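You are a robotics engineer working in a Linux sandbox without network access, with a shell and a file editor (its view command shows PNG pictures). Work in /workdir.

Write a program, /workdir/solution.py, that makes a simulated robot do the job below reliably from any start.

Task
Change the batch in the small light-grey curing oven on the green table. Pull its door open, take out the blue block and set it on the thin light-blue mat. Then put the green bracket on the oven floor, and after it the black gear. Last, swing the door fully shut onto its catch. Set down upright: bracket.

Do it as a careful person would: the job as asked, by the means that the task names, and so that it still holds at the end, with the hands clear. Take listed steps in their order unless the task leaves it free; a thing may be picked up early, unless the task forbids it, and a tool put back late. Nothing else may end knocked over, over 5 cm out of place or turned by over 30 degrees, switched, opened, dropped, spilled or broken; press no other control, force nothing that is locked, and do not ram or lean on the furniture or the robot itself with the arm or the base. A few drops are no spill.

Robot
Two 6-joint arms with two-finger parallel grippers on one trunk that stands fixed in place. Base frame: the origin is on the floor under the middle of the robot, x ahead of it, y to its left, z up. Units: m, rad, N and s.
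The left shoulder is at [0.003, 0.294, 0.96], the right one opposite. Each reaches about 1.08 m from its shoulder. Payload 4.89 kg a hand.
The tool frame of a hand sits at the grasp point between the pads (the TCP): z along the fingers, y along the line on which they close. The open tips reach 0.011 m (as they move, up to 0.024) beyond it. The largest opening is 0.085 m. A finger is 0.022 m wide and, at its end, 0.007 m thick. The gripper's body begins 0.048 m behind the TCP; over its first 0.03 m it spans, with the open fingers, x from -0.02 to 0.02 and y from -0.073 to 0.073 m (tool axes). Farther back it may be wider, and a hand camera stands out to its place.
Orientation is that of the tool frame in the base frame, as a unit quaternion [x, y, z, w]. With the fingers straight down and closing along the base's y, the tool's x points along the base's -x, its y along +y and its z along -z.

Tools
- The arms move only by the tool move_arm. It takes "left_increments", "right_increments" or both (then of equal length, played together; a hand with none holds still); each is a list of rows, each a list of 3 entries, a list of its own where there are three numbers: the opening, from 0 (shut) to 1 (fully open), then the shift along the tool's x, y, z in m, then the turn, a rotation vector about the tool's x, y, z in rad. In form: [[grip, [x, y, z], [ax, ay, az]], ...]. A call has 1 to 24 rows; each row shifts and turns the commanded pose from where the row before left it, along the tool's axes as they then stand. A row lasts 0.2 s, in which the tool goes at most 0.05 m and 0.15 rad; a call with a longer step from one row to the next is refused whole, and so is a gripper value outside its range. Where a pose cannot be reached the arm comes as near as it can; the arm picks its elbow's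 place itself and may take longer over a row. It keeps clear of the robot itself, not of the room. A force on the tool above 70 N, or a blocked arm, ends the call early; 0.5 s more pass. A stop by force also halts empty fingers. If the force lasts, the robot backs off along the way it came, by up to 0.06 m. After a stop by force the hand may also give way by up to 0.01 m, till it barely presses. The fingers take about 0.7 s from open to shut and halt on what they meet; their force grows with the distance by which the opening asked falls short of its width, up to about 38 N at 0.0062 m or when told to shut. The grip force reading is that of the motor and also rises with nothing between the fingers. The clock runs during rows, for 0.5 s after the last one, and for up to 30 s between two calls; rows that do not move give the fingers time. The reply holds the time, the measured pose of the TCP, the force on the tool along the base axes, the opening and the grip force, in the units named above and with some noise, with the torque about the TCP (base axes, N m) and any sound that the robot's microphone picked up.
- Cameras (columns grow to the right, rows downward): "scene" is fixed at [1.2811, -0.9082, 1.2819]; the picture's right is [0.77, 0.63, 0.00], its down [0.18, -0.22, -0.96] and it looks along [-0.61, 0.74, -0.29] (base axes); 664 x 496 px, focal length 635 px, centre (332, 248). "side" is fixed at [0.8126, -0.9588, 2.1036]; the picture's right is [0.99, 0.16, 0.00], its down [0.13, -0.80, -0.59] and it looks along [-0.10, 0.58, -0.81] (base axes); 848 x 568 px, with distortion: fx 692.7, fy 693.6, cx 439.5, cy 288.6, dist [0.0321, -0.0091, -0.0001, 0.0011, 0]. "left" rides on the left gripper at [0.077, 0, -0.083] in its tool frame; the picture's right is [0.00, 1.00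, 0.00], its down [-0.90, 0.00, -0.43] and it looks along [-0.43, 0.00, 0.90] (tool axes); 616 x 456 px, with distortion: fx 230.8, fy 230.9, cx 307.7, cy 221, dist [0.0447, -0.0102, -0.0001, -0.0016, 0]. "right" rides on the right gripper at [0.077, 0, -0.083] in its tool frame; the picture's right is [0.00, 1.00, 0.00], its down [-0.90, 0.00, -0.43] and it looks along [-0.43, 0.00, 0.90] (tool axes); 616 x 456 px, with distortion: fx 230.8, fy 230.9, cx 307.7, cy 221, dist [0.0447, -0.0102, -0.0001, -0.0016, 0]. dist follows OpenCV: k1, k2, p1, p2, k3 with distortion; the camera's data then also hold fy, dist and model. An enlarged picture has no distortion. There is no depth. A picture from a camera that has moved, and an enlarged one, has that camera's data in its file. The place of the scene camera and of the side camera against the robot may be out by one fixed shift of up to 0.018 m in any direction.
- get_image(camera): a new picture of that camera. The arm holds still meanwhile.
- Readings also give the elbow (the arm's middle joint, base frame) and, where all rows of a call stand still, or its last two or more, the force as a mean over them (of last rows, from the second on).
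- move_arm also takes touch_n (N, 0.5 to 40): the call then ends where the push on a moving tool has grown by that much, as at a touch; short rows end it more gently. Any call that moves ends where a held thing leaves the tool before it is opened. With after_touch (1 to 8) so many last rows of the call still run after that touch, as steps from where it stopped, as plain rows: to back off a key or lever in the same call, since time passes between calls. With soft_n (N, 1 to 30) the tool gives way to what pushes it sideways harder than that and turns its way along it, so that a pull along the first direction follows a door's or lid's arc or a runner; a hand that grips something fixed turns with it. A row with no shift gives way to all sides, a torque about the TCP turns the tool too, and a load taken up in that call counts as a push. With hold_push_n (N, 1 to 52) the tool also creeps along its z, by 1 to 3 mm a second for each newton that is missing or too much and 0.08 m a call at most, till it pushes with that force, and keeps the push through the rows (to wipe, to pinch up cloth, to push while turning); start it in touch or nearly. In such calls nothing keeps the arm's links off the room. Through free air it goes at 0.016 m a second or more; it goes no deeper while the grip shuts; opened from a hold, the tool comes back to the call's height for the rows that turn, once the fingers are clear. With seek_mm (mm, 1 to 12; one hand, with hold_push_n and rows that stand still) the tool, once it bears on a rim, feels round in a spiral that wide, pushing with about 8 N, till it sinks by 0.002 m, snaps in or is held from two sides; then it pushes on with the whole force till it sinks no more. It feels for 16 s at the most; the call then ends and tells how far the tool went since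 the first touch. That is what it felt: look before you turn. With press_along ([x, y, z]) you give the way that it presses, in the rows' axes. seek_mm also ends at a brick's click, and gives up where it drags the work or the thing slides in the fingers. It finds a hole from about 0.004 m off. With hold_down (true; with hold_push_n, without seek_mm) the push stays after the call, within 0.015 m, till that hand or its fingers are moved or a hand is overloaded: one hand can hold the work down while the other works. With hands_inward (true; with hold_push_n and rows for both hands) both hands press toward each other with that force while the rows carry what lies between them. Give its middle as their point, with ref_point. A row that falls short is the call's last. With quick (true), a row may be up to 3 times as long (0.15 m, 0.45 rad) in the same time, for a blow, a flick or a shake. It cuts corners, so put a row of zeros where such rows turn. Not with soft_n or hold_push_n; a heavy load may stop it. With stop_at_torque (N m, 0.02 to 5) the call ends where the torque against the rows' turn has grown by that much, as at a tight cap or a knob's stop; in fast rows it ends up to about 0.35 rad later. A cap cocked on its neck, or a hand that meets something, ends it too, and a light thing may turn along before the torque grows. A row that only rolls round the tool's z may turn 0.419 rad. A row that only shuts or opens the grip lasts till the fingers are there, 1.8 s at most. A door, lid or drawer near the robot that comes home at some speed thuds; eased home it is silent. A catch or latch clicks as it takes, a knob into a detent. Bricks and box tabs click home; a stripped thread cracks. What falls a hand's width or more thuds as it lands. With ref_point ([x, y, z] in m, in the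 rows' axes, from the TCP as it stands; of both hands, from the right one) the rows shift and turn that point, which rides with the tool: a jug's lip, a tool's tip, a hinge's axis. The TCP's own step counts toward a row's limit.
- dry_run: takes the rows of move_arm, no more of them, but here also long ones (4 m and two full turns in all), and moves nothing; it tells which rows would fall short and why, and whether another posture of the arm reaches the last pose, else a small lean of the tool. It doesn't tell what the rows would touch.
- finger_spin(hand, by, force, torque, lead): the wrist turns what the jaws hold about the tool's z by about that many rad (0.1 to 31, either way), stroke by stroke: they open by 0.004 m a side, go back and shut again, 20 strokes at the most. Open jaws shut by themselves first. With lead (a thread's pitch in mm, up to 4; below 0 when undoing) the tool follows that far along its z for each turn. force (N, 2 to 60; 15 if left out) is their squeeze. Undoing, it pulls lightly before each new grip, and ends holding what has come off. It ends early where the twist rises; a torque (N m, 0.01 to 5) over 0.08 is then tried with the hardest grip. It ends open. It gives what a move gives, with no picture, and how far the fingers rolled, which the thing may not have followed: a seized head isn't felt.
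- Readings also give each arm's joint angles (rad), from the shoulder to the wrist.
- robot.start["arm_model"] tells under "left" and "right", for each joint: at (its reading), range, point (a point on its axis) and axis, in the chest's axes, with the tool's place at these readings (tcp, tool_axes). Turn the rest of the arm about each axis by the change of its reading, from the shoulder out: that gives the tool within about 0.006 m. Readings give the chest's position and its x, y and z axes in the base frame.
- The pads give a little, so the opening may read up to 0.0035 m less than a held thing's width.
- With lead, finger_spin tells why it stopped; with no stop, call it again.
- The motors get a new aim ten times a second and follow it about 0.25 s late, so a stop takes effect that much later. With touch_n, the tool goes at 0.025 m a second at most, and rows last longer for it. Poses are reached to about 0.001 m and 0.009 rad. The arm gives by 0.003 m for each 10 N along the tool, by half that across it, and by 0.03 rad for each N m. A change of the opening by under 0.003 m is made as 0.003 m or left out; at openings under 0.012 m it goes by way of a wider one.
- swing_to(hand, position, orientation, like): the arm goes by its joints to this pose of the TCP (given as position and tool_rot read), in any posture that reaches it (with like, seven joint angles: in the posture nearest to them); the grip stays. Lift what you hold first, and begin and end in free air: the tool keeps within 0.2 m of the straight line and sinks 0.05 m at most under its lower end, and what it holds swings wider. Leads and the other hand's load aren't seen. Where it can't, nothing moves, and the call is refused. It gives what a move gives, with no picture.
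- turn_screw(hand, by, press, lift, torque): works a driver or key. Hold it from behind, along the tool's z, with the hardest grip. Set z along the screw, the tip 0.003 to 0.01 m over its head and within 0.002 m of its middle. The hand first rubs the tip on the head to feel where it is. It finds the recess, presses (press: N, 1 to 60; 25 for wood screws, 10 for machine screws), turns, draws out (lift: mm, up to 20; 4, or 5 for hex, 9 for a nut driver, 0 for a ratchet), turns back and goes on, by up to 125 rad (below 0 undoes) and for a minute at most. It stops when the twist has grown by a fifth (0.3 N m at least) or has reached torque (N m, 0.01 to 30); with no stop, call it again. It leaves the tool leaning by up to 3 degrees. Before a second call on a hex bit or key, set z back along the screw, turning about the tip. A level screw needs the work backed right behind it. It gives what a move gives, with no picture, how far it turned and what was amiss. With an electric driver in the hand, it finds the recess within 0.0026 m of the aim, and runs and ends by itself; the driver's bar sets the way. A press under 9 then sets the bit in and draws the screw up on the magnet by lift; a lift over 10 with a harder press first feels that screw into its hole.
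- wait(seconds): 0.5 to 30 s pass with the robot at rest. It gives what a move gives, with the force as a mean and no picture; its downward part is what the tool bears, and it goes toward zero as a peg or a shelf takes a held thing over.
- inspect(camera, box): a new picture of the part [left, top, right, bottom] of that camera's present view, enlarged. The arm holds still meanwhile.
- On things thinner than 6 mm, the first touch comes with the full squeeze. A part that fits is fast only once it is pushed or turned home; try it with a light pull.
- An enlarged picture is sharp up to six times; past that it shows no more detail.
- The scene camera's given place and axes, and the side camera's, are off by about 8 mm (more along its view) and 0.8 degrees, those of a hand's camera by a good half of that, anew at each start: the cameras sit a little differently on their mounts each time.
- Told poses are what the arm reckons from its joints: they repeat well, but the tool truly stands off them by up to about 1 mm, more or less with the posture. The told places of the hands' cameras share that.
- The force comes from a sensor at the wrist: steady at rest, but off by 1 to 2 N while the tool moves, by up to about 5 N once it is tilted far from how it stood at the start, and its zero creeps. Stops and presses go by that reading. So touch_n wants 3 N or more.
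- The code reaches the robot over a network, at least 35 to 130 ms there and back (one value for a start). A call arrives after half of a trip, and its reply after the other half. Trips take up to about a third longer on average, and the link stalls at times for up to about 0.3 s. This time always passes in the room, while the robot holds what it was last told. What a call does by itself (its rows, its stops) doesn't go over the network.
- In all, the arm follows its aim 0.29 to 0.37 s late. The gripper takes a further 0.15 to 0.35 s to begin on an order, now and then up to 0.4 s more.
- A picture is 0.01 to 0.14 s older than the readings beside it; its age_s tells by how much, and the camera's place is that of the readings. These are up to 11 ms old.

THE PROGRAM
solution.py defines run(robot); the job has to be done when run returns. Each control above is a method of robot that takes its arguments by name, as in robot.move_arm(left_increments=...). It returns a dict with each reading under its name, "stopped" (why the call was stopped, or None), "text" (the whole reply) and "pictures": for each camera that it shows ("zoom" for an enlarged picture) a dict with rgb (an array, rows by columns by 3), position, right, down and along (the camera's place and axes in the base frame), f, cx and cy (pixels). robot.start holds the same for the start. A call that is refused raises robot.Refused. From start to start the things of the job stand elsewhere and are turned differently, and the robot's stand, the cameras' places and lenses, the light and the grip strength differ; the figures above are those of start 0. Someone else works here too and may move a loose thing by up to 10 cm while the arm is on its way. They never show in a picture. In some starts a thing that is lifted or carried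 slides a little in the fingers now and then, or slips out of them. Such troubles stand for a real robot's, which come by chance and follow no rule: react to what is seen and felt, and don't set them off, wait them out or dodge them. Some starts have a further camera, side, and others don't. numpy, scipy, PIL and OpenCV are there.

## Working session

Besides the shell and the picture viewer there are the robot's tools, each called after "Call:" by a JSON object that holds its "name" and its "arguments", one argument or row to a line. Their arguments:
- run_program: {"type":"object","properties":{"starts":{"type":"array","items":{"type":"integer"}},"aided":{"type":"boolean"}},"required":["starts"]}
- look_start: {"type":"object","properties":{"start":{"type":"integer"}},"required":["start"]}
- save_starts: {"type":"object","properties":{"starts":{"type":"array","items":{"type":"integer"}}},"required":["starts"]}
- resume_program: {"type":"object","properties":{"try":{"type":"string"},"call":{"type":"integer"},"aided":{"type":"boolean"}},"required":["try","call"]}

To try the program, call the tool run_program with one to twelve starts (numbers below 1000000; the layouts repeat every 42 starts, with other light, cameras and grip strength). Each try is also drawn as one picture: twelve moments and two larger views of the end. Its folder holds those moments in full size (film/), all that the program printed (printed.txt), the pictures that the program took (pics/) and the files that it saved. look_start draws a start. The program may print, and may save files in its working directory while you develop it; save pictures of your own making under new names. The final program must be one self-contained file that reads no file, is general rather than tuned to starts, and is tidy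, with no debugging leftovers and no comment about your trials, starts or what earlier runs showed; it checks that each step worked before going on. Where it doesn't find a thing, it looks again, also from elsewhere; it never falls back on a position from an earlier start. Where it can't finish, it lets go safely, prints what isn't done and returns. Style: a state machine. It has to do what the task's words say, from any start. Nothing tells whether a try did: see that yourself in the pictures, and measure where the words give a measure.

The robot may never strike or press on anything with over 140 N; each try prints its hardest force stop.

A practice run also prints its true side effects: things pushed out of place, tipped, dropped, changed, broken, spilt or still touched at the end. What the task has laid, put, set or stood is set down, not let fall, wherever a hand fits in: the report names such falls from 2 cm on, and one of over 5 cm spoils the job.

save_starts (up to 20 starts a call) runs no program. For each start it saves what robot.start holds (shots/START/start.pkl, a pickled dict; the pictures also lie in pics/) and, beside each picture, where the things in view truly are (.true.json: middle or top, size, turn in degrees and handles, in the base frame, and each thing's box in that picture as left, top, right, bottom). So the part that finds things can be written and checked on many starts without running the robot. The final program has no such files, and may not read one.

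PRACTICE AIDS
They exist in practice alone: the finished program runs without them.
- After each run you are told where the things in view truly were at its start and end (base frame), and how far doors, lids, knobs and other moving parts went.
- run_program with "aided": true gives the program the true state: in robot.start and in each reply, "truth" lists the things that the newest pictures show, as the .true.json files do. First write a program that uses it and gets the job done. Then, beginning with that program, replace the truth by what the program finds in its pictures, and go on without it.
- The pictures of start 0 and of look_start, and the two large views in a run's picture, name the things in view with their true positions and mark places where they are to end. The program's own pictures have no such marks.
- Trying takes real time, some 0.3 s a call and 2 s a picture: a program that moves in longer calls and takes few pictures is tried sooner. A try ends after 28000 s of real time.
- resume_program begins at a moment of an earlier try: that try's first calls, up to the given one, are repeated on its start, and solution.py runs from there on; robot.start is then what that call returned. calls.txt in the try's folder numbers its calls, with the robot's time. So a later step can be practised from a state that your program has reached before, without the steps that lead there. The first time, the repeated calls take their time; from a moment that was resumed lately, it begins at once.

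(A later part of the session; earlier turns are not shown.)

```bash
cd /workdir; cat src/c_world.py src/d_motion.py
```

```text
# ---------------------------------------------------------------------------
# The things of the job. The oven's frame has its origin on the floor under the hinge,
# x along the shut door toward the handle and y into the oven.
# ---------------------------------------------------------------------------

TABLE_Z, MAT_Z, FLOOR_Z = 0.900, 0.903, 0.940
OVEN_LO, OVEN_HI = np.array([-0.004, 0.021, TABLE_Z]), np.array([0.398, 0.382, 1.199])
CAVITY_LO, CAVITY_HI = np.array([0.017, 0.021, FLOOR_Z]), np.array([0.297, 0.358, 1.170])
DOOR_LO, DOOR_HI = np.array([-0.003, 0.003, 0.930]), np.array([0.298, 0.019, 1.168])
HANDLE = np.array([0.256, -0.032, 1.049])
HANDLE_RADIUS, HANDLE_HALF = 0.006, 0.063
DIAL = ((0.33, -0.002, 1.01), (0.37, 0.021, 1.05))
MAT_HALF, TABLE_EDGE = np.array([0.125, 0.2]), -0.317
BENCH = ((-0.14, -0.36, 0.0), (2.4, 0.6, TABLE_Z + 0.002))
BACK_WALL = ((-0.1, 0.41, 0.0), (2.4, 0.9, 2.2))
ROBOT_BODY = [((-0.13, -0.56, 0.74), (0.17, 0.56, 0.80)), ((-0.085, -0.03, 0.8), (-0.02, 0.03, 1.75)),
              ((-0.12, -0.09, 1.62), (0.08, 0.09, 1.85))]


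def oven_walls():
    (x0, y0, z0), (x1, y1, z1) = OVEN_LO, OVEN_HI
    (a0, _, c0), (a1, b1, c1) = CAVITY_LO, CAVITY_HI
    return [((x0, y0, z0), (x1, y1, c0)), ((x0, y0, c1), (x1, y1, z1)), ((x0, y0, z0), (a0, y1, z1)),
            ((a1, y0, z0), (x1, y1, z1)), ((x0, b1, z0), (x1, y1, z1))]


def door_pose(oven, angle):
    return oven @ pose(rot_z(-angle))


def door_boxes(with_handle=True):
    boxes = [(DOOR_LO, DOOR_HI)]
    if with_handle:
        boxes.append((HANDLE - (HANDLE_RADIUS, HANDLE_RADIUS, HANDLE_HALF), HANDLE + (HANDLE_RADIUS, 0.032, HANDLE_HALF)))
    return boxes


def hidden(eye, points, boxes):
    """Which points lie behind one of the boxes, seen from the eye."""
    ray = points - eye
    ray = np.where(np.abs(ray) < 1e-9, 1e-9, ray)
    covered = np.zeros(ray.shape[:-1], bool)
    for lo, hi in boxes:
        a, b = (lo - eye) / ray, (hi - eye) / ray
        enter, leave = np.minimum(a, b).max(-1), np.maximum(a, b).min(-1)
        covered |= (enter < leave) & (enter < 1) & (leave > 0)
    return covered


def shielded(eye, points, door):
    """Whether the oven or its door hides points from the eye; all in the oven's frame."""
    turn = rot_z(-door)
    return hidden(eye, points, np.array(oven_walls())) | hidden(eye @ turn, points @ turn, [(DOOR_LO, DOOR_HI)])


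# ---------------------------------------------------------------------------
# Obstacles and the free space between them
# ---------------------------------------------------------------------------

GOOD_GAP, LEAST_GAP = 0.02, 0.006


class Boxes:
    """Boxes, given by two corners, that stand square to one frame; round ones are upright cylinders.

    Fingertips and loads may come much nearer to touchable ones than the rest of the arm may;
    the rest may come nearer by `leeway`.
    """

    def __init__(self, T, corners, touchable=False, is_round=False, leeway=0.0):
        corners = np.array(corners, np.float32).reshape(-1, 2, 3)
        self.rot, self.pos = T[:3, :3].astype(np.float32), T[:3, 3].astype(np.float32)
        self.middle, self.half = corners.mean(1), (corners[:, 1] - corners[:, 0]) / 2
        self.touchable, self.is_round, self.leeway = touchable, is_round, leeway

    def distance(self, points):
        x, y, z = np.moveaxis((points.astype(np.float32) - self.pos) @ self.rot, -1, 0).copy()
        if self.is_round:
            x, y = np.hypot(x, y), np.zeros_like(y)
        nearest = np.full(x.shape, 9.0, np.float32)
        for middle, half in zip(self.middle, self.half):
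            a, b, c = (np.maximum(np.abs(p - m) - h, 0) for p, m, h in zip((x, y, z), middle, half))
            np.minimum(nearest, a * a + b * b + c * c, out=nearest)
        return np.sqrt(nearest)


class Balls:
    """An obstacle made of balls."""

    touchable = False

    def __init__(self, middles, radii):
        self.middles, self.radii = middles.astype(np.float32), radii.astype(np.float32)

    def distance(self, points):
        p = points.astype(np.float32)
        square = (p * p).sum(-1)[..., None] - 2 * p @ self.middles.T + (self.middles ** 2).sum(-1)
        return (np.sqrt(np.maximum(square, 0)) - self.radii).min(-1)


class Clutter:
    """Whatever else stands on the table, from a map of heights over the cells of the oven's frame."""

    touchable = False
    CELL = 0.01
    X, Y = np.arange(-0.10, 1.0, CELL), np.arange(-0.40, 0.40, CELL)
    Z = TABLE_Z + np.arange(0.5, 32) * CELL

    def __init__(self, oven, heights):
        self.to_oven, self.heights = np.linalg.inv(oven), heights
        solid = self.Z - TABLE_Z < heights[..., None]
        self.field = np.where(solid, -0.5, ndimage.distance_transform_edt(~solid)).astype(np.float32) * self.CELL

    @classmethod
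    def cells(cls):
        return np.stack(np.meshgrid(cls.X, cls.Y, indexing="ij"), -1)

    def distance(self, points):
        index = (apply(self.to_oven, points) - (self.X[0], self.Y[0], self.Z[0])) / self.CELL
        within = np.clip(index, 0, np.array(self.field.shape) - 1)
        near = ndimage.map_coordinates(self.field, np.moveaxis(within, -1, 0), order=1)
        beyond = np.linalg.norm(index - within, axis=-1) * self.CELL
        return np.where(beyond > 0.02, np.hypot(np.maximum(near, 0), beyond), near)


def gap_between(a, b):
    """For each posture, the least gap between two sets of balls."""
    (A, ra), (B, rb) = a, b
    square = (A * A).sum(-1)[:, :, None] - 2 * A @ B.transpose(0, 2, 1) + (B * B).sum(-1)[:, None]
    return (np.sqrt(np.maximum(square, 0)) - ra[:, None] - rb).min((1, 2))


def gap_to(obstacles, middles, radii, delicate):
    """The least gap of each set of balls; the last `delicate` balls may come near touchable things."""
    least = np.full(len(middles), 9.0)
    for obstacle in obstacles:
        gap = obstacle.distance(middles) - radii
        if obstacle.touchable:
            gap[:, -delicate:] *= 5
            gap[:, :-delicate] += obstacle.leeway
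        least = np.minimum(least, gap.min(1))
    return least


class Space:
    """Tells how clear of its surroundings an arm is, and finds ways through them."""

    def __init__(self, arm, obstacles, opening):
        self.arm, self.obstacles = arm, obstacles
        self.tool = np.vstack([hand_balls(opening), finger_balls(opening)])
        self.tips = len(finger_balls(opening))

    def gaps(self, q):
        """The least gap for each posture."""
        shoulder, upper, fore, wrist, tool = self.arm.balls(q, self.tool)
        middles, radii = (np.concatenate([part[k] for part in (upper, fore, wrist, tool)], 1 - k) for k in (0, 1))
        hand = (tool[0][:, -len(self.tool)::3], tool[1][-len(self.tool)::3])
        trunk = (np.concatenate([shoulder[0], upper[0][:, ::2]], 1), np.concatenate([shoulder[1], upper[1][::2]]))
        ends = (np.concatenate([wrist[0], tool[0][:, :-self.tips:2], fore[0][:, -4:]], 1),
                np.concatenate([wrist[1], tool[1][:-self.tips:2], fore[1][-4:]]))
        own = np.minimum(gap_between(ends, trunk), gap_between(hand, fore)) - 0.005
        return np.minimum(gap_to(self.obstacles, middles, radii, self.tips), own)

    def rate(self, poses):
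        """The least gap for each tool pose; -1 for those out of reach."""
        q, ok = self.arm.inverse(poses)
        gaps = np.full(len(q), -1.0)
        for first in range(0, ok.sum(), 1000):
            these = np.flatnonzero(ok)[first:first + 1000]
            gaps[these] = self.gaps(q[these])
        return gaps

    def rate_way(self, poses):
        """The least gap along a row of poses; -1 where the arm can't follow it."""
        q, ok = self.arm.inverse(np.array(poses))
        if not ok.all() or np.abs(np.diff(q, axis=0)).max(initial=0) > 0.8:
            return -1.0
        return float(self.gaps(q).min())

    def route(self, start, goal, margin=0.03, rounds=1500):
        """Corners of a free way through joint space, or None."""
        weight = np.array([0.7, 0.7, 0.5, 0.3, 0.3, 0.1])
        ends = np.array([start, goal])
        end_gap = self.gaps(ends) - 0.003
        rng = np.random.default_rng(0)

        def length(a, b):
            return np.linalg.norm((a - b) * weight, axis=-1)

        def free_part(a, b):
            q = np.linspace(a, b, 2 + int(length(a, b) / 0.015))[1:]
            away = length(q[:, None], ends)
            need = np.minimum(margin, (end_gap + 0.12 * away).min(1))
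            good = (self.arm.allowed(q) | (away[:, 0] < 0.05)) & (self.gaps(q) >= need)
            return q[:np.argmin(np.append(good, False))], good.all()

        def branch(tree, k):
            nodes, parents = tree
            return [] if k < 0 else branch(tree, parents[k]) + [nodes[k]]

        def grow(tree, aim, limit):
            nodes, parents = tree
            k = int(np.argmin(length(np.array(nodes), aim)))
            part = min(1.0, limit / max(length(nodes[k], aim), 1e-9))
            q, whole = free_part(nodes[k], nodes[k] + part * (aim - nodes[k]))
            if len(q) == 0:
                return None, False
            nodes.append(q[-1] if whole else q[len(q) // 2])
            parents.append(k)
            return nodes[-1], whole and part == 1.0

        if free_part(start, goal)[1]:
            return ends
        trees = [([start], [-1]), ([goal], [-1])]
        low, high = np.maximum(ends.min(0) - 1.0, self.arm.low), np.minimum(ends.max(0) + 1.0, self.arm.high)
        for k in range(rounds):
            new, _ = grow(trees[k % 2], rng.uniform(low, high), 0.25)
            if new is not None and grow(trees[1 - k % 2], new, 9.0)[1]:
                way = branch(trees[0], len(trees[0][0]) - 1) + branch(trees[1], len(trees[1][0]) - 1)[-2::-1]
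                break
        else:
            return None
        for _ in range(80):
            if len(way) < 3:
                break
            i, j = np.sort(rng.choice(len(way) - 1, 2, replace=False))
            a, b = (way[k] + rng.random() * (way[k + 1] - way[k]) for k in (i, j))
            if free_part(a, b)[1]:
                way = way[:i + 1] + [a, b] + way[j + 1:]
        return np.array(way)


# ---------------------------------------------------------------------------
# Moving a hand
# ---------------------------------------------------------------------------

class Hand:
    """One arm with its gripper; turns poses into the rows of move_arm."""

    def __init__(self, robot, side):
        self.robot, self.side = robot, side
        self.arm = Arm(side, robot.start)
        self.reading = robot.start
        self.aim = self.measured()
        self.opening = MAX_OPENING
        self.heard_click = False

    def read(self, name):
        return np.array(self.reading[f"{self.side}_{name}"], float)

    def measured(self):
        return pose(Rotation.from_quat(self.read("tool_rot")).as_matrix(), self.read("position"))

    def joints(self):
        return np.delete(self.read("joint angles"), 2)

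    def width(self):
        return float(self.read("grip_width"))

    def force(self):
        return self.read("ft_force")

    def balls(self, padding):
        tool = np.vstack([hand_balls(self.width()), finger_balls(self.width())])
        parts = self.arm.balls(self.joints(), tool)
        return np.vstack([middles[0] for middles, _ in parts]), np.concatenate([radii for _, radii in parts]) + padding

    def feel(self, poses, **options):
        """Goes through the poses, one a row. Returns why it was stopped, or None."""
        grip = float(np.clip(self.opening / MAX_OPENING, 0, 1))
        for first in range(0, len(poses), 24):
            rows, before = [], self.aim
            for T in poses[first:first + 24]:
                step = np.linalg.inv(before) @ T
                rows.append([grip, step[:3, 3].tolist(), Rotation.from_matrix(step[:3, :3]).as_rotvec().tolist()])
                before = T
            self.reading = self.robot.move_arm(**{f"{self.side}_increments": rows}, **options)
            self.aim = before
            self.heard_click |= "click" in self.reading["text"]
            debug_move(self, len(rows), options)  # DBG
            why = self.reading["stopped"] or next((name for name in self.reading if "out of reach" in name), None)
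            if why or "hold_push_n" in options:
                self.aim = self.measured()
            if why:
                return why
        return None

    def follow(self, poses, **options):
        why = self.feel(poses, **options)
        if why:
            raise Trouble(why)

    def line(self, *corners, step=0.03, **options):
        self.follow(through([self.aim, *corners], step)[1:], **options)

    def travel(self, way):
        """Follows the corners of a way through joint space."""
        fine = np.vstack([np.linspace(a, b, 2 + int(np.abs(b - a).max() / 0.01))[1:] for a, b in zip(way, way[1:])])
        path = self.arm.forward(fine)
        turns = Rotation.from_matrix(path[:-1, :3, :3].transpose(0, 2, 1) @ path[1:, :3, :3]).magnitude()
        shifts = np.linalg.norm(np.diff(path[:, :3, 3], axis=0), axis=1)
        cost = np.max([turns / 0.135, shifts / 0.045, np.abs(np.diff(fine, axis=0)).max(1, initial=0) / 0.2], 0)
        progress = np.append(0, np.cumsum(cost))
        marks = np.linspace(0, progress[-1], math.ceil(progress[-1]) + 1)[1:]
        q = np.column_stack([np.interp(marks, progress, column) for column in fine.T])
        self.follow(through([self.aim, *self.arm.forward(np.vstack([q[:-1], way[-1:]]))], 0.049, 0.145)[1:])

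    def grip(self, opening):
        if opening != self.opening:
            self.opening = opening
            self.follow([self.aim])

    def lower(self, depth, force):
        """Sinks by up to `depth` until the hand meets something. Returns whether it did."""
        why = self.feel(between(self.aim, shifted(self.aim, -depth * UP), 0.0015), touch_n=force)
        if why and "as much as was asked" not in why:
            raise Trouble(why)
        return bool(why)

    def rest(self):
        self.reading = self.robot.wait(seconds=0.5)
        far, turn = pose_gap(self.aim, self.measured())
        if far > 0.004 or turn > 0.025:
            debug_note("resync", round(far, 4), round(turn, 3))  # DBG
            self.aim = self.measured()
```

```bash
cd /workdir; cat src/e_oven.py src/f_things.py
```

```text
# ---------------------------------------------------------------------------
# Finding the oven, and with it how each camera sits on its mount
# ---------------------------------------------------------------------------

def ramp(value, low, high):
    return np.clip((value - low) / (high - low), 0, 1)


def sample(image, view, points, outside=0.0):
    """The values that an image of this view shows at points of the base frame."""
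    pixels = view.project(points).astype(np.float32).reshape(-1, points.shape[-2], 2)
    values = cv2.remap(image, pixels, None, cv2.INTER_LINEAR, borderMode=cv2.BORDER_CONSTANT, borderValue=outside)
    return values.reshape(points.shape[:-1] + image.shape[2:])


def oven_patches():
    """Spots on and round the shut oven: place, outward direction, kind of colour and weight."""
    front, right, left = (0, -1, 0), (1, 0, 0), (-1, 0, 0)
    spots = []

    def add(xs, ys, zs, normal, kind, weight=1.0):
        spots.extend((np.array([x, y, z]), np.array(normal), kind, weight) for x in xs for y in ys for z in zs)

    add((0.32, 0.38), (0.02,), (0.97, 1.08, 1.155), front, "dark", 2.0)
    add((0.03, 0.15, 0.27), (0.0,), (0.97, 1.08, 1.155), front, "light")
    add((0.03, 0.15, 0.32, 0.38), (0.02,), (0.92, 1.186), front, "light")
    add((0.4,), (0.05, 0.2, 0.35), (0.97, 1.08, 1.155), right, "dark")
    add((0.4,), (0.05, 0.2, 0.35), (0.92, 1.186), right, "light")
    add((0.0,), (0.05, 0.2, 0.35), (0.97, 1.186), left, "light")
    add((0.02, 0.2, 0.37), (0.045, 0.2, 0.35), (1.198,), UP, "light")
    add((0.44, 0.55, 0.7, 0.85), (-0.28, -0.15, -0.02), (TABLE_Z,), UP, "green", 0.7)
    add((0.44,), (0.1, 0.3), (TABLE_Z,), right, "green", 0.7)
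    return spots


def oven_guesses(views, count=4):
    """The likeliest poses of the oven, from its black panel, light shell and the green table beside it."""
    cell, pad = 0.012, 80
    xs, ys = np.arange(0.15, 1.1, cell), np.arange(-0.8, 1.0, cell)
    wide = np.stack(np.meshgrid(xs[0] + cell * np.arange(-pad, len(xs) + pad),
                                ys[0] + cell * np.arange(-pad, len(ys) + pad), indexing="ij"), -1)
    patches = oven_patches()
    seen = []
    for view in views:
        rgb = cv2.GaussianBlur(view.rgb, (0, 0), 1.5).astype(np.float32) + 4
        red, green, blue = np.log(rgb).transpose(2, 0, 1)
        value, tint = rgb.max(-1), 1 - rgb.min(-1) / rgb.max(-1)
        greenish = ramp(green - (red + blue) / 2, 0.01, 0.05) * ramp(red - green, 0.12, 0.04) * ramp(blue - green, 0.0, -0.04)
        kinds = {"dark": ramp(value, 70, 45), "green": greenish * ramp(value, 40, 60),
                 "light": ramp(value, 70, 110) * ramp(tint, 0.3, 0.2) * (1 - greenish)}
        clear = view.unblocked()
        maps = {(kind, z): sample(((kinds[kind] - 0.5) * clear).astype(np.float32), view, np.insert(wide, 2, z, -1))
                for kind, z in {(kind, place[2]) for place, _, kind, _ in patches}}
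        seen.append((view.T[:3, 3], maps))
    yaws = np.radians(np.arange(-170, -9, 5))
    score = np.zeros((len(yaws), len(xs), len(ys)), np.float32)
    for k, yaw in enumerate(yaws):
        for place, normal, kind, weight in patches:
            offset, normal = rot_z(yaw) @ place, rot_z(yaw) @ normal
            i, j = pad + np.round(offset[:2] / cell).astype(int)
            for eye, maps in seen:
                facing = (eye - offset) @ normal - xs[:, None] * normal[0] - ys * normal[1] > 0.04
                score[k] += weight * facing * maps[kind, place[2]][i:i + len(xs), j:j + len(ys)]
    peaks = np.argwhere(score == ndimage.maximum_filter(score, 9))
    peaks = peaks[np.argsort(-score[tuple(peaks.T)])[:count]]
    return [flat_pose(xs[i], ys[j], 0, yaws[k]) for k, i, j in peaks]


def oven_edges(eye, shut):
    """The oven's clear edges as seen from `eye`: both ends, and the side that is the lighter."""
    left, jamb, right, front, back = -0.004, 0.2977, 0.3968, 0.022, 0.381
    foot, head, top = 0.9404, 1.1726, 1.1975
    edges = [((jamb + 0.008, front, foot), (right, front, foot), -UP),
             ((jamb + 0.008, 0.021, head), (right, 0.021, head), UP),
             ((0.312, 0.02, 1.1186), (0.3824, 0.02, 1.1186), UP), ((0.312, 0.02, 1.141), (0.3824, 0.02, 1.141), -UP),
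             ((0.312, 0.02, 1.1186), (0.312, 0.02, 1.141), (1, 0, 0)), ((0.3824, 0.02, 1.1186), (0.3824, 0.02, 1.141), (-1, 0, 0))]
    if eye[0] > right + 0.02:
        edges += [((right, front, foot), (right, back, foot), -UP), ((right, front, head), (right, back, head), UP)]
    elif eye[0] < right - 0.01:
        edges += [((right, front, foot), (right, front, head), (1, 0, 0))]
    if eye[2] > top + 0.03:
        edges += [((left, 0.021, top), (right, 0.021, top), UP)]
        edges += [((left, front, top), (left, back, top), (1, 0, 0))] * int(eye[0] > left)
        edges += [((right, front, top), (right, back, top), (-1, 0, 0))] * int(eye[0] < right)
    if shut:
        depth = 0.0046 if eye[0] < 0.2956 else 0.0179
        edges += [((0.2956, depth, 0.945), (0.2956, depth, 1.168), (-1, 0, 0))]
        edges += [((0.02, 0.0179, 1.1681), (0.2956, 0.0179, 1.1681), (0, -1, 0))] * int(eye[2] > 1.19)
    else:
        edges += [((jamb, front, foot), (jamb, front + 0.1, foot), (-1, 0, 0))]
    return np.array(edges, float)


def edge_profiles(view, T, edges, blockers, reach):
    """Points along edges that stand in frame T, their normals in the picture, and the contrast across them."""
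    parts = np.linspace(0.1, 0.9, 10)[:, None, None]
    points = (edges[:, 0] + parts * (edges[:, 1] - edges[:, 0])).reshape(-1, 3)
    along, lighter = (np.tile(v, (len(parts), 1)) for v in (edges[:, 1] - edges[:, 0], edges[:, 2]))
    at, ahead, beside = (view.project(apply(T, points + 1e-3 * v)) for v in (0, along, lighter))
    tangent = (ahead - at) / (np.linalg.norm(ahead - at, axis=1, keepdims=True) + 1e-12)
    normal = tangent[:, ::-1] * (1, -1)
    normal *= np.sign((normal * (beside - at)).sum(1, keepdims=True))
    offsets = np.arange(-reach, reach + 0.01, 0.5)
    grid = at[:, None, None] + offsets[:, None, None] * normal[:, None, None] + np.array([[-2], [0], [2]]) * tangent[:, None, None]
    profile = ndimage.map_coordinates(view.grey(), [grid[..., 1], grid[..., 0]], order=1, mode="nearest").mean(-1)
    slope = 2 * ndimage.gaussian_filter1d(profile, 1.5, axis=1, order=1)
    eye = apply(np.linalg.inv(T), view.T[:3, 3])
    shown = view.inside(at, 4) & ~hidden(eye, points, blockers) & (sample(view.unblocked(), view, apply(T, points)) > 0.5)
    return points[shown], at[shown], normal[shown], offsets, slope[shown]


def match_oven(view, oven, shut, slack):
    """Where the picture shows the oven's edges, if the oven stands within `slack` of its pose."""
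    eye = apply(np.linalg.inv(oven), view.T[:3, 3])
    scale = view.f[0] / np.linalg.norm(eye - (0.3, 0.05, 1.05))
    wide, narrow = max(2, round(slack * scale)), max(2.0, 0.3 * slack * scale)
    body = [(OVEN_LO + 0.005, OVEN_HI - 0.005), (DOOR_LO + 0.004, DOOR_HI - 0.004)] if shut else [
        (np.add(lo, 0.004), np.subtract(hi, 0.004)) for lo, hi in oven_walls()]
    points, at, normal, offsets, slope = edge_profiles(view, oven, oven_edges(eye, shut), body, math.ceil(1.5 * wide + narrow))
    if len(points) < 15:
        return None
    rows = np.arange(len(points))
    shifts = np.stack(np.meshgrid(*[np.arange(-wide, wide + 1)] * 2), -1).reshape(-1, 2)
    across = shifts @ normal.T
    soft = ndimage.gaussian_filter1d(np.clip(slope, 0, 20), narrow, axis=1)
    gain = soft[rows, np.round(2 * (across - offsets[0])).astype(int)].sum(1)
    centre = across[np.argmax(gain * (1 - 0.1 * (shifts ** 2).sum(1) / wide ** 2))]
    near = np.exp(-0.5 * ((offsets - centre[:, None]) / narrow) ** 2) * (np.abs(offsets - centre[:, None]) < 1.6 * narrow)
    k = np.clip((slope * near).argmax(1), 1, len(offsets) - 2)
    a, b, c = slope[rows, k - 1], slope[rows, k], slope[rows, k + 1]
    found = offsets[k] + 0.5 * np.clip(0.5 * (a - c) / np.minimum(a - 2 * b + c, -1e-6), -1, 1)
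    return view, points, at + found[:, None] * normal, normal, ramp(b, 4, 20)


def fit_oven(views, oven, mounts, slacks, shut=True):
    """Refines the oven's pose and the cameras' mounts together. Also tells how many edge points fit."""
    cameras = sorted({view.camera for view in views})
    hand, fixed = [0.004, 0.004, 0.007] + [0.006] * 3, [0.008, 0.008, 0.014] + [0.009] * 3
    sigma = np.concatenate([[0.1] * 3] + [hand if name in ("left", "right") else fixed for name in cameras])
    prior = np.append([*oven[:2, 3], yaw_of(oven)], np.zeros(6 * len(cameras)))
    x = np.concatenate([prior[:3]] + [mounts.get(name, np.zeros(6)) for name in cameras])

    def unpack(x):
        return flat_pose(x[0], x[1], 0, x[2]), dict(zip(cameras, x[3:].reshape(-1, 6)))

    def misses(x, matches):
        oven, mounts = unpack(x)
        return np.concatenate([((view.project(apply(oven, points), nudged(view.told, mounts[view.camera])) - target) * normal).sum(1)
                               for view, points, target, normal, _ in matches])

    for slack in slacks:
        oven, mounts = unpack(x)
        for view in views:
            view.T = nudged(view.told, mounts[view.camera])
        matches = [m for m in (match_oven(view, oven, shut, slack) for view in views) if m]
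        if not matches:
            return oven, mounts, 0.0
        weight = np.concatenate([m[4] for m in matches])
        width = max(0.6, 150 * slack)

        def residuals(x):
            miss = misses(x, matches)
            return np.append(np.sign(miss) * np.sqrt(np.log1p((miss / width) ** 2)) * weight, (x - prior) / sigma)

        x = optimize.least_squares(residuals, x, x_scale=sigma, max_nfev=10).x
    oven, mounts = unpack(x)
    for view in views:
        view.T = nudged(view.told, mounts[view.camera])
    return oven, mounts, float((weight * (np.abs(misses(x, matches)) < 0.7)).sum())


def best_oven(views, guesses):
    """The best fit from these guesses and from poses round the best of them."""
    fits = [fit_oven(views, guess, {}, (0.07, 0.04, 0.02, 0.02, 0.008, 0.003)) for guess in guesses]
    oven = max(fits, key=lambda fit: fit[2])[0]
    for x, y in ((0, 0), (0.05, 0), (-0.05, 0), (0, 0.05), (0, -0.05)):
        fits.append(fit_oven(views, oven @ flat_pose(x, y, 0, 0), {}, (0.025, 0.015, 0.008, 0.004, 0.003)))
    oven, mounts, _ = max(fits, key=lambda fit: fit[2])
    return fit_oven(views, oven, mounts, (0.003, 0.002))


# ---------------------------------------------------------------------------
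# The loose things. Each has its origin under its middle and x along its length.
# ---------------------------------------------------------------------------

Grasp = collections.namedtuple("Grasp", "hold opening width cost skew", defaults=[0.0])


def tip_pose(point, heading, pitch, roll=0.0, opening=0.0):
    """The tool pose at which the lowest edge of the fingertips lies at `point`."""
    level = tool_axes(heading, pitch)
    return pose(level @ rot_z(roll), point + level @ (0.011, 0, -tip_reach(opening)))


def grasps(edges, headings, openings, width):
    """Grasps from each heading, with the fingertips' lowest edge at each place (point, set-back, cost)."""
    return [Grasp(tip_pose(point - rot_z(rad(heading)) @ (back, 0, 0), rad(heading), rad(pitch), roll, width),
                  opening, width, cost + 0.3 * (max(openings) - opening))
            for point, back, cost in edges for heading in headings for opening in openings
            for pitch in (24, 28, 33, 39, 45, 52, 60, 70, 80) for roll in (0, np.pi)]


class Thing:
    """A thing made of boxes or, if round, of upright cylinders."""

    def __init__(self, name, boxes, yaws, grasp_list, is_round=False):
        self.name, self.boxes, self.grasps, self.is_round = name, np.array(boxes), grasp_list, is_round
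        self.yaws = np.radians(yaws)
        self.T = None
        ring = np.array([(math.cos(a), math.sin(a)) for a in np.arange(16) * np.pi / 8])
        self.parts = [np.array([(*(hi[0] * xy), z) for xy in ring for z in (lo[2], hi[2])] if is_round
                               else list(itertools.product(*zip(lo, hi)))) for lo, hi in self.boxes]
        self.corners = np.vstack(self.parts)
        self.skin = self.corners if is_round else np.unique(np.vstack(
            [np.linspace(a, b, 5) for part in self.parts for a in part for b in part if (a != b).sum() == 1]), axis=0)

    def core(self):
        """Points of the base frame that lie well inside the thing's outline."""
        return apply(self.T, 0.7 * self.skin + 0.3 * self.skin.mean(0))

    def obstacle(self, T=None, touchable=False, doubt=0.0):
        """The thing as an obstacle, widened by the doubt about its place."""
        boxes = self.boxes + doubt * np.array([(-1, -1, 0), (1, 1, 0)])
        return Boxes(self.T if T is None else T, boxes, touchable, self.is_round, 0.016 + doubt)


def make_things():
    square = grasps([((0, 0, 0.004), back, 0.06 * back) for back in (-0.004, 0.01, 0.024)], (0, 180), (0.078,), 0.05)
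    askew = [grasp._replace(skew=rad(skew), cost=grasp.cost + 0.0025) for grasp in square for skew in (-8, 8)]
    block = Thing("block", [((-0.045, -0.025, 0), (0.045, 0.025, 0.025))], range(0, 180, 45), square + askew)
    faces = [((-0.047, 0, 0.019), -0.005, 0.0), ((-0.047, 0, 0.034), 0.002, 0.002)]
    bracket = Thing("bracket", [((-0.05, -0.025, 0), (0.05, 0.025, 0.006)), ((-0.05, -0.025, 0), (-0.044, 0.025, 0.06))],
                    range(0, 360, 45), grasps(faces, (90, 270), (0.036, 0.026), 0.006))
    gear = Thing("gear", [((-0.03, -0.03, 0), (0.03, 0.03, 0.02)), ((-0.0125, -0.0125, 0), (0.0125, 0.0125, 0.04))], [0],
                 grasps([((0, 0, 0.024), -0.001, 0.0)], range(0, 360, 15), (0.052, 0.042), 0.025), is_round=True)
    return block, bracket, gear


class Room:
    """What the robot knows of its surroundings."""

    def __init__(self, oven):
        self.oven, self.door = oven, 0.0
        self.block, self.bracket, self.gear = self.things = make_things()
        cells = Clutter.cells()
        self.clutter = Clutter(oven, np.where(cells[..., 1] > 0, 0.25, 0.1) * (cells[..., 0] > 0.3))
        self.mat = self.tone = self.mat_tone = None

    def local(self, T):
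        return np.linalg.inv(self.oven) @ T

    def in_oven(self, T):
        x, y, z = self.local(T)[:3, 3]
        return bool(CAVITY_LO[0] < x < CAVITY_HI[0] and 0 < y < CAVITY_HI[1] and FLOOR_Z - 0.005 < z < CAVITY_HI[2])

    def mat_margin(self, points):
        """How far inside the mat's outline points lie."""
        return (MAT_HALF - np.abs(apply(np.linalg.inv(self.mat), points)[..., :2])).min(-1)

    def level(self, point):
        return MAT_Z if self.mat is not None and self.mat_margin(point) > -0.02 else TABLE_Z

    def under(self, T):
        """The resting pose straight below a pose."""
        over_floor = self.in_oven(flat_pose(*T[:2, 3], FLOOR_Z, 0.0))
        return flat_pose(*T[:2, 3], FLOOR_Z if over_floor else self.level(T[:3, 3]), yaw_of(T))

    def door_gap(self, thing, T):
        """How far a thing at this pose stays from the swinging door; a low one passes under it."""
        x, y, z = apply(self.local(T), thing.skin).T
        swept = (z > DOOR_LO[2]) & (y < DOOR_HI[1]) & (x > -0.1)
        return float(np.hypot(x, y)[swept].min(initial=9.0) - DOOR_HI[0])

    def table_top(self):
        """What the shoulders' housings have to keep off."""
        if self.mat is None:
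            return [Boxes(self.oven, [((-0.14, -0.40, 0), (2.4, 0.6, 1))])]
        return [Boxes(self.oven, [((-0.05, TABLE_EDGE, 0), (2.4, 0.6, 1))]), Boxes(self.mat, [((*-MAT_HALF, -1), (*MAT_HALF, 1))])]

    def fixtures(self):
        return [Boxes(self.oven, oven_walls()[1:] + [DIAL, BACK_WALL]), Boxes(self.oven, [oven_walls()[0], BENCH], True),
                Boxes(np.eye(4), ROBOT_BODY), self.clutter]

    def obstacles(self, without=None):
        return (self.fixtures() + [Boxes(door_pose(self.oven, self.door), door_boxes())]
                + [thing.obstacle() for thing in self.things if thing.T is not None and thing is not without])
```

```bash
cd /workdir; cat src/g_sight.py
```

```text
# ---------------------------------------------------------------------------
# Seeing the loose things, the mat and the clutter
# ---------------------------------------------------------------------------

# For each brightness, the blueness that parts the block from the glow it casts on the oven's walls.
BLUE_ENOUGH = (4, 8, 16, 24, 32, 64, 128, 200, 255), (0.4, 0.62, 0.88, 0.92, 0.82, 0.56, 0.46, 0.38, 0.3)


def in_sight(room, view, points):
    """Which points of the oven's frame the view can show."""
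    return (sample(view.unblocked(), view, apply(room.oven, points)) > 0.5) & ~shielded(room.local(view.T)[:3, 3], points, view.door)


def tones(view):
    """Brightness, and the logarithms of red and of blue over green, with the grain smoothed out."""
    rgb = cv2.GaussianBlur(view.rgb.astype(np.float32), (0, 0), 1.0 if view.f[0] < 300 else 2.0) + 1.0
    return np.dstack([rgb.max(-1), np.log(rgb[..., 0] / rgb[..., 1]), np.log(rgb[..., 2] / rgb[..., 1])])


def dark_part(view, points):
    """The box of the picture round points that it shows only dimly, or None if they are well lit or out of view."""
    pixels = view.project(points)
    shown = view.inside(pixels)
    if shown.mean() < 0.5 or np.percentile(sample(tones(view), view, points)[shown, 0], 80) > 50:
        return None
    low, high = pixels[shown].min(0), pixels[shown].max(0)
    margin = 25 + 0.25 * (high - low).max()
    return np.clip([low - margin, high + margin], 0, view.size).astype(int).ravel().tolist()


def usual_tone(room, views, points):
    """The usual brightness and tint at points of the oven's frame, in the views of one camera."""
    return np.median(np.vstack([sample(tones(view), view, apply(room.oven, points))[in_sight(room, view, points)]
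                                for view in views]), 0)


def table_tone(room, views):
    return usual_tone(room, views, np.array(list(itertools.product(np.arange(0.42, 0.8, 0.01), np.arange(-0.3, -0.1, 0.01), [TABLE_Z]))))


def mat_tone(room, views):
    points = np.array(list(itertools.product(*np.linspace(-0.9 * MAT_HALF, 0.9 * MAT_HALF, 21).T, [0.0])))
    return usual_tone(room, views, apply(room.local(room.mat), points))


def likeness(room, view, name):
    """How much each pixel looks like the named thing, from 0 to 1."""
    tone = tones(view)
    light, red, blue = tone[..., 0] / room.tone[0], tone[..., 1] - room.tone[1], tone[..., 2] - room.tone[2]
    if name == "block":
        return ramp((blue - 0.5 * red) / np.interp(tone[..., 0], *BLUE_ENOUGH), 0.82, 1.18)
    if name == "glaring block":
        pale = ramp(tone[..., 2] - room.mat_tone[2], 0.04, 0.08) * ramp(tone[..., 2] + 0.4 * tone[..., 1], -0.01, 0.02)
        return pale * ramp(tone[..., 0] / room.mat_tone[0], 0.6, 0.75)
    if name == "bracket":
        return ramp(-red, 0.2, 0.4) * ramp(-blue, 0.0, 0.2)
    if name == "gear":
        return ramp(light, 0.55, 0.35) * ramp(np.hypot(red, blue - 0.1), 0.55, 0.35)
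    mat = ramp(blue - red, 0.05, 0.11) * ramp(np.hypot(red + 0.08, blue - 0.16), 0.24, 0.18) * ramp(light, 0.45, 0.6) * (red < 0.02)
    if name == "mat":
        return np.maximum(mat, cv2.blur(view.rgb[..., 1:].min(-1), (3, 3)) > 238)
    table = ramp(np.abs(red), 0.09, 0.05) * ramp(np.abs(blue), 0.14, 0.09) * ramp(light, 0.25, 0.4)
    return np.maximum(mat, table * (1 - 0.6 * ramp(tone[..., 0], 235, 250)))


def from_above(room, view, image, z):
    """The image laid out on the table's cells at height z; NaN where the view can't show them."""
    points = np.insert(Clutter.cells(), 2, z, -1)
    return np.where(in_sight(room, view, points), sample(image.astype(np.float32), view, apply(room.oven, points)), np.nan)


def mat_votes(room, views, z):
    votes = np.array([from_above(room, view, likeness(room, view, "mat"), z) - 0.5 for view in views])
    return (np.nansum(votes, 0) / np.maximum(np.isfinite(votes).sum(0), 1)).astype(np.float32)


def find_mat(room, views):
    """The mat's pose; the one known so far, if any, unless the views clearly show another."""
    votes = mat_votes(room, views, MAT_Z)
    votes[Clutter.cells()[..., 1] > OVEN_LO[1] + 0.01] = -0.5
    square = np.stack(np.meshgrid(*[np.arange(-25, 26) * Clutter.CELL] * 2, indexing="ij"), -1)
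    best = (0.2, room.mat)
    if room.mat is not None:
        shape = ramp(room.mat_margin(apply(room.oven, np.insert(Clutter.cells(), 2, MAT_Z, -1))), -0.005, 0.005)
        best = (max(0.2, (votes * shape).sum() * Clutter.CELL ** 2 / (4 * MAT_HALF.prod()) + 0.03), room.mat)
    for yaw in np.radians(np.arange(0, 180, 2)):
        shape = ramp((MAT_HALF - np.abs(square @ rot_z(yaw)[:2, :2])).min(-1), -0.005, 0.005)
        score = cv2.filter2D(votes, -1, (shape / shape.sum()).astype(np.float32), borderType=cv2.BORDER_CONSTANT)
        i, j = np.unravel_index(score.argmax(), score.shape)
        best = max(best, (score[i, j], room.oven @ flat_pose(Clutter.X[i], Clutter.Y[j], MAT_Z, yaw)), key=lambda fit: fit[0])
    return best[1]


def clutter_heights(room, views):
    """How high other things stand on the table: each cell is filled up to where the views see past it onto bare ground."""
    cells = np.insert(Clutter.cells(), 2, MAT_Z, -1)
    grounds = [cv2.erode(likeness(room, view, "ground"), np.ones((3, 3))) for view in views]
    filled, heights = np.ones(cells.shape[:2], bool), np.zeros(cells.shape[:2])
    for z in TABLE_Z + np.arange(0.004, 0.25, Clutter.CELL):
        filled &= np.nansum([from_above(room, view, ground, z) for view, ground in zip(views, grounds)], 0) < 0.7
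        heights += filled * Clutter.CELL
    x, y, _ = np.moveaxis(cells, -1, 0)
    heights = np.where(y < 0.05, np.minimum(heights, 0.11), heights) * ((y > -0.305) & (x > np.where(y > -0.005, 0.415, 0.0)))
    inside = room.mat_margin(apply(room.oven, cells))
    heights = np.where(inside > -0.015, 0.017 * (inside > 0.015) * (mat_votes(room, views, MAT_Z + 0.004) < 0.1), heights)
    apart = np.min([thing.obstacle().distance(apply(room.oven, cells)) for thing in (room.bracket, room.gear)], 0)
    heights[apart < 0.014] = 0
    heights[(apart < 0.06) & ~ndimage.binary_opening(heights > 0, np.ones((4, 4)))] = 0
    return heights


class Patch:
    """The part of a view round a thing: 1 where it shows the thing's colour, -1 where not, 0 where it's blocked."""

    def __init__(self, view, evidence, centre):
        self.view = view
        pixels = view.project(centre + np.array(list(itertools.product((-0.09, 0.09), (-0.09, 0.09), (0.0, 0.06)))))
        self.corner, far = np.clip([pixels.min(0), pixels.max(0)], -20, view.size + 20)
        self.scale = 200 / max((far - self.corner).max(), 1)
        size = np.maximum((far - self.corner) * self.scale, 1).astype(int).tolist()
        self.values = cv2.warpAffine(evidence, self.scale * np.column_stack([np.eye(2), -self.corner]), size)
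        depth = max((centre - view.T[:3, 3]) @ view.T[:3, 2], 0.1)
        self.pixel = depth / (view.f[0] * self.scale)
        self.weight = self.pixel ** 2 / depth

    def outline(self, thing, T):
        mask = np.zeros(self.values.shape, np.uint8)
        pixels = ((self.view.project(apply(T, thing.corners)) - self.corner) * self.scale * 8).round().astype(np.int32)
        for part in np.split(pixels, len(thing.parts)):
            cv2.fillConvexPoly(mask, cv2.convexHull(part), 1, shift=3)
        return mask

    def score(self, thing, T):
        return self.weight * cv2.sumElems(cv2.copyTo(self.values, self.outline(thing, T)))[0]

    def match(self, thing, T):
        """The share of the thing's outline that its colour fills, less that of a rim round it; None if too little shows."""
        inner = self.outline(thing, T)
        distance = cv2.distanceTransform(1 - inner, cv2.DIST_L2, 3) * self.pixel
        shown = self.values != 0
        if (inner * shown).sum() * self.pixel ** 2 < 0.0009:
            return None
        rim = (distance > 0.004) & (distance < 0.016) & shown
        return float((self.values[(inner > 0) & shown] > 0).mean() - (self.values[rim] > 0).sum() / max(rim.sum(), 1))


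def climb(score, x, steps):
    """The nearest top of a score, by trying steps along each axis and halving them."""
    x, top = np.array(x, float), score(x)
    for size in (1, 0.5, 0.25, 0.125):
        moves = np.vstack([np.diag(steps), -np.diag(steps)]) * size
        moves = moves[moves.any(1)]
        for _ in range(12):
            before = top
            for move in moves:
                value = score(x + move)
                if value > top:
                    x, top = x + move, value
            if top == before:
                break
    return top, x


def evidence_of(room, view, thing, in_oven):
    """For each pixel, from 1 where it shows the thing to -1 where it doesn't; 0 where it can't tell."""
    alike, shown = likeness(room, view, thing.name), view.unblocked()
    if thing is room.block and not in_oven:
        alike = np.maximum(alike, likeness(room, view, "glaring block"))
    if thing is not room.gear:
        shown *= tones(view)[..., 0] > 3.5
    elif not in_oven:
        edge = np.array(list(itertools.product(*np.linspace(OVEN_LO + (0, 0, 0.035), OVEN_HI, 8).T)))
        pixels = view.project(apply(room.oven, edge))
        pixels = pixels[view.inside(pixels, -400)]
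        if len(pixels):
            cv2.fillConvexPoly(shown, cv2.convexHull(pixels.round().astype(np.int32)), 0.0)
    return ((2 * alike - 0.999) * shown).astype(np.float32)


def find_thing(room, views, thing, in_oven, near=None):
    """The pose of an upright thing in the oven or on the table and how well it matches the views, or None."""
    z = FLOOR_Z if in_oven else TABLE_Z
    evidence = [evidence_of(room, view, thing, in_oven) for view in views]
    votes = np.array([from_above(room, view, image, z + rise) for view, image in zip(views, evidence) for rise in (0.005, 0.02)])
    votes = np.nansum(votes + 1, 0) / (np.isfinite(votes).sum(0) + 1)
    votes = ndimage.gaussian_filter(votes, 1.5) - 0.8 * ndimage.gaussian_filter(votes, 4)
    x, y = np.moveaxis(Clutter.cells(), -1, 0)
    region = (x > 0.03) & (x < 0.29) & (y > 0.02) & (y < 0.35) if in_oven else (y > -0.39) & (y < np.where(x > 0.41, 0.2, 0.01))
    if near is not None:
        region &= np.linalg.norm(Clutter.cells() - room.local(near)[:2, 3], axis=-1) < 0.14
    votes *= region
    peaks = np.argwhere((votes == ndimage.maximum_filter(votes, 5)) & (votes > max(0.05, 0.4 * votes.max())))
    centres = [apply(room.oven, (x[i, j], y[i, j], z)) for i, j in peaks[np.argsort(-votes[tuple(peaks.T)])[:4]]]
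    found = []
    for centre in centres + ([] if near is None else [np.append(near[:2, 3], z)]):
        above = apply(np.linalg.inv(room.oven), centre + 0.02 * UP)[None]
        patches = [Patch(view, image, centre) for view, image in zip(views, evidence) if in_sight(room, view, above)[0]]

        def score(p):
            return sum(patch.score(thing, flat_pose(p[0], p[1], z, p[2])) for patch in patches)

        steps = (0.006, 0.006, 0.0 if thing.is_round else 0.16)
        _, p = max((climb(score, (*centre[:2], yaw), steps) for yaw in thing.yaws), key=lambda fit: fit[0])
        T = flat_pose(p[0], p[1], z if in_oven else room.level(np.append(p[:2], z)), p[2])
        matches = sorted(m for m in (patch.match(thing, T) for patch in patches) if m is not None)
        outline = apply(room.local(T), thing.corners)[:, :2]
        within = (outline > (CAVITY_LO[0] - 0.008, -0.06)).all() and (outline < CAVITY_HI[:2] + 0.008).all()
        if matches and (within or not in_oven):
            found.append((T, float(np.mean(matches[len(matches) // 2 - (len(matches) == 2):]))))
    return max(found, key=lambda fit: fit[1], default=None)


def door_angle(room, views):
    """The angle at which the door's edges best fit those in the views."""
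    (x0, x1), faces, ends = (0.03, 0.2956), (0.0046, 0.0179), (0.9306, 1.1681)
    edges = [((x0, y, z), (x1, y, z)) for y in faces for z in ends] + [((x1, y, ends[0]), (x1, y, ends[1])) for y in faces]
    edges += [(HANDLE + (x, 0, -0.055), HANDLE + (x, 0, 0.055)) for x in (-HANDLE_RADIUS, HANDLE_RADIUS)]
    marks = np.concatenate([np.linspace(a, b, 14) for a, b in edges])
    along = np.repeat([np.subtract(b, a) for a, b in edges], 14, 0)
    angles = np.radians(np.arange(0, 108, 0.5))
    turns = np.array([rot_z(angle) for angle in angles])
    points, score = marks @ turns, np.zeros(len(angles))
    for view in views:
        grey = cv2.GaussianBlur(view.grey(), (0, 0), 1.3)
        slopes = sample(np.dstack(np.gradient(grey)), view, apply(room.oven, points))
        tangent = view.project(apply(room.oven, points + 1e-3 * along @ turns)) - view.project(apply(room.oven, points))
        tangent /= np.linalg.norm(tangent, axis=-1, keepdims=True) + 1e-12
        across = np.abs(slopes[..., 0] * tangent[..., 0] - slopes[..., 1] * tangent[..., 1])
        lengthwise = np.abs(slopes[..., 0] * tangent[..., 1] + slopes[..., 1] * tangent[..., 0])
        shown = sample(view.unblocked(), view, apply(room.oven, points)) > 0.5
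        eye = room.local(view.T)[:3, 3]
        shown &= ~hidden(eye, points, np.array(oven_walls()))
        shown &= ~np.array([hidden(turn @ eye, marks, [(DOOR_LO + 0.004, DOOR_HI - 0.004)]) for turn in turns])
        score += ((ramp(across - 2 * lengthwise, 0.5, 5) - 0.25) * shown).sum(1)
    return float(angles[np.argmax(score)])


def seen_offset(room, view, thing):
    """How far across the line of sight the view shows the thing from its place, and how well it matches there."""
    patch = Patch(view, evidence_of(room, view, thing, room.in_oven(thing.T)), thing.T[:3, 3])
    _, shift = climb(lambda p: patch.score(thing, shifted(thing.T, view.T[:3, :2] @ p)), (0.0, 0.0), (0.004, 0.004))
    return float(np.linalg.norm(shift)), patch.match(thing, thing.T)
```

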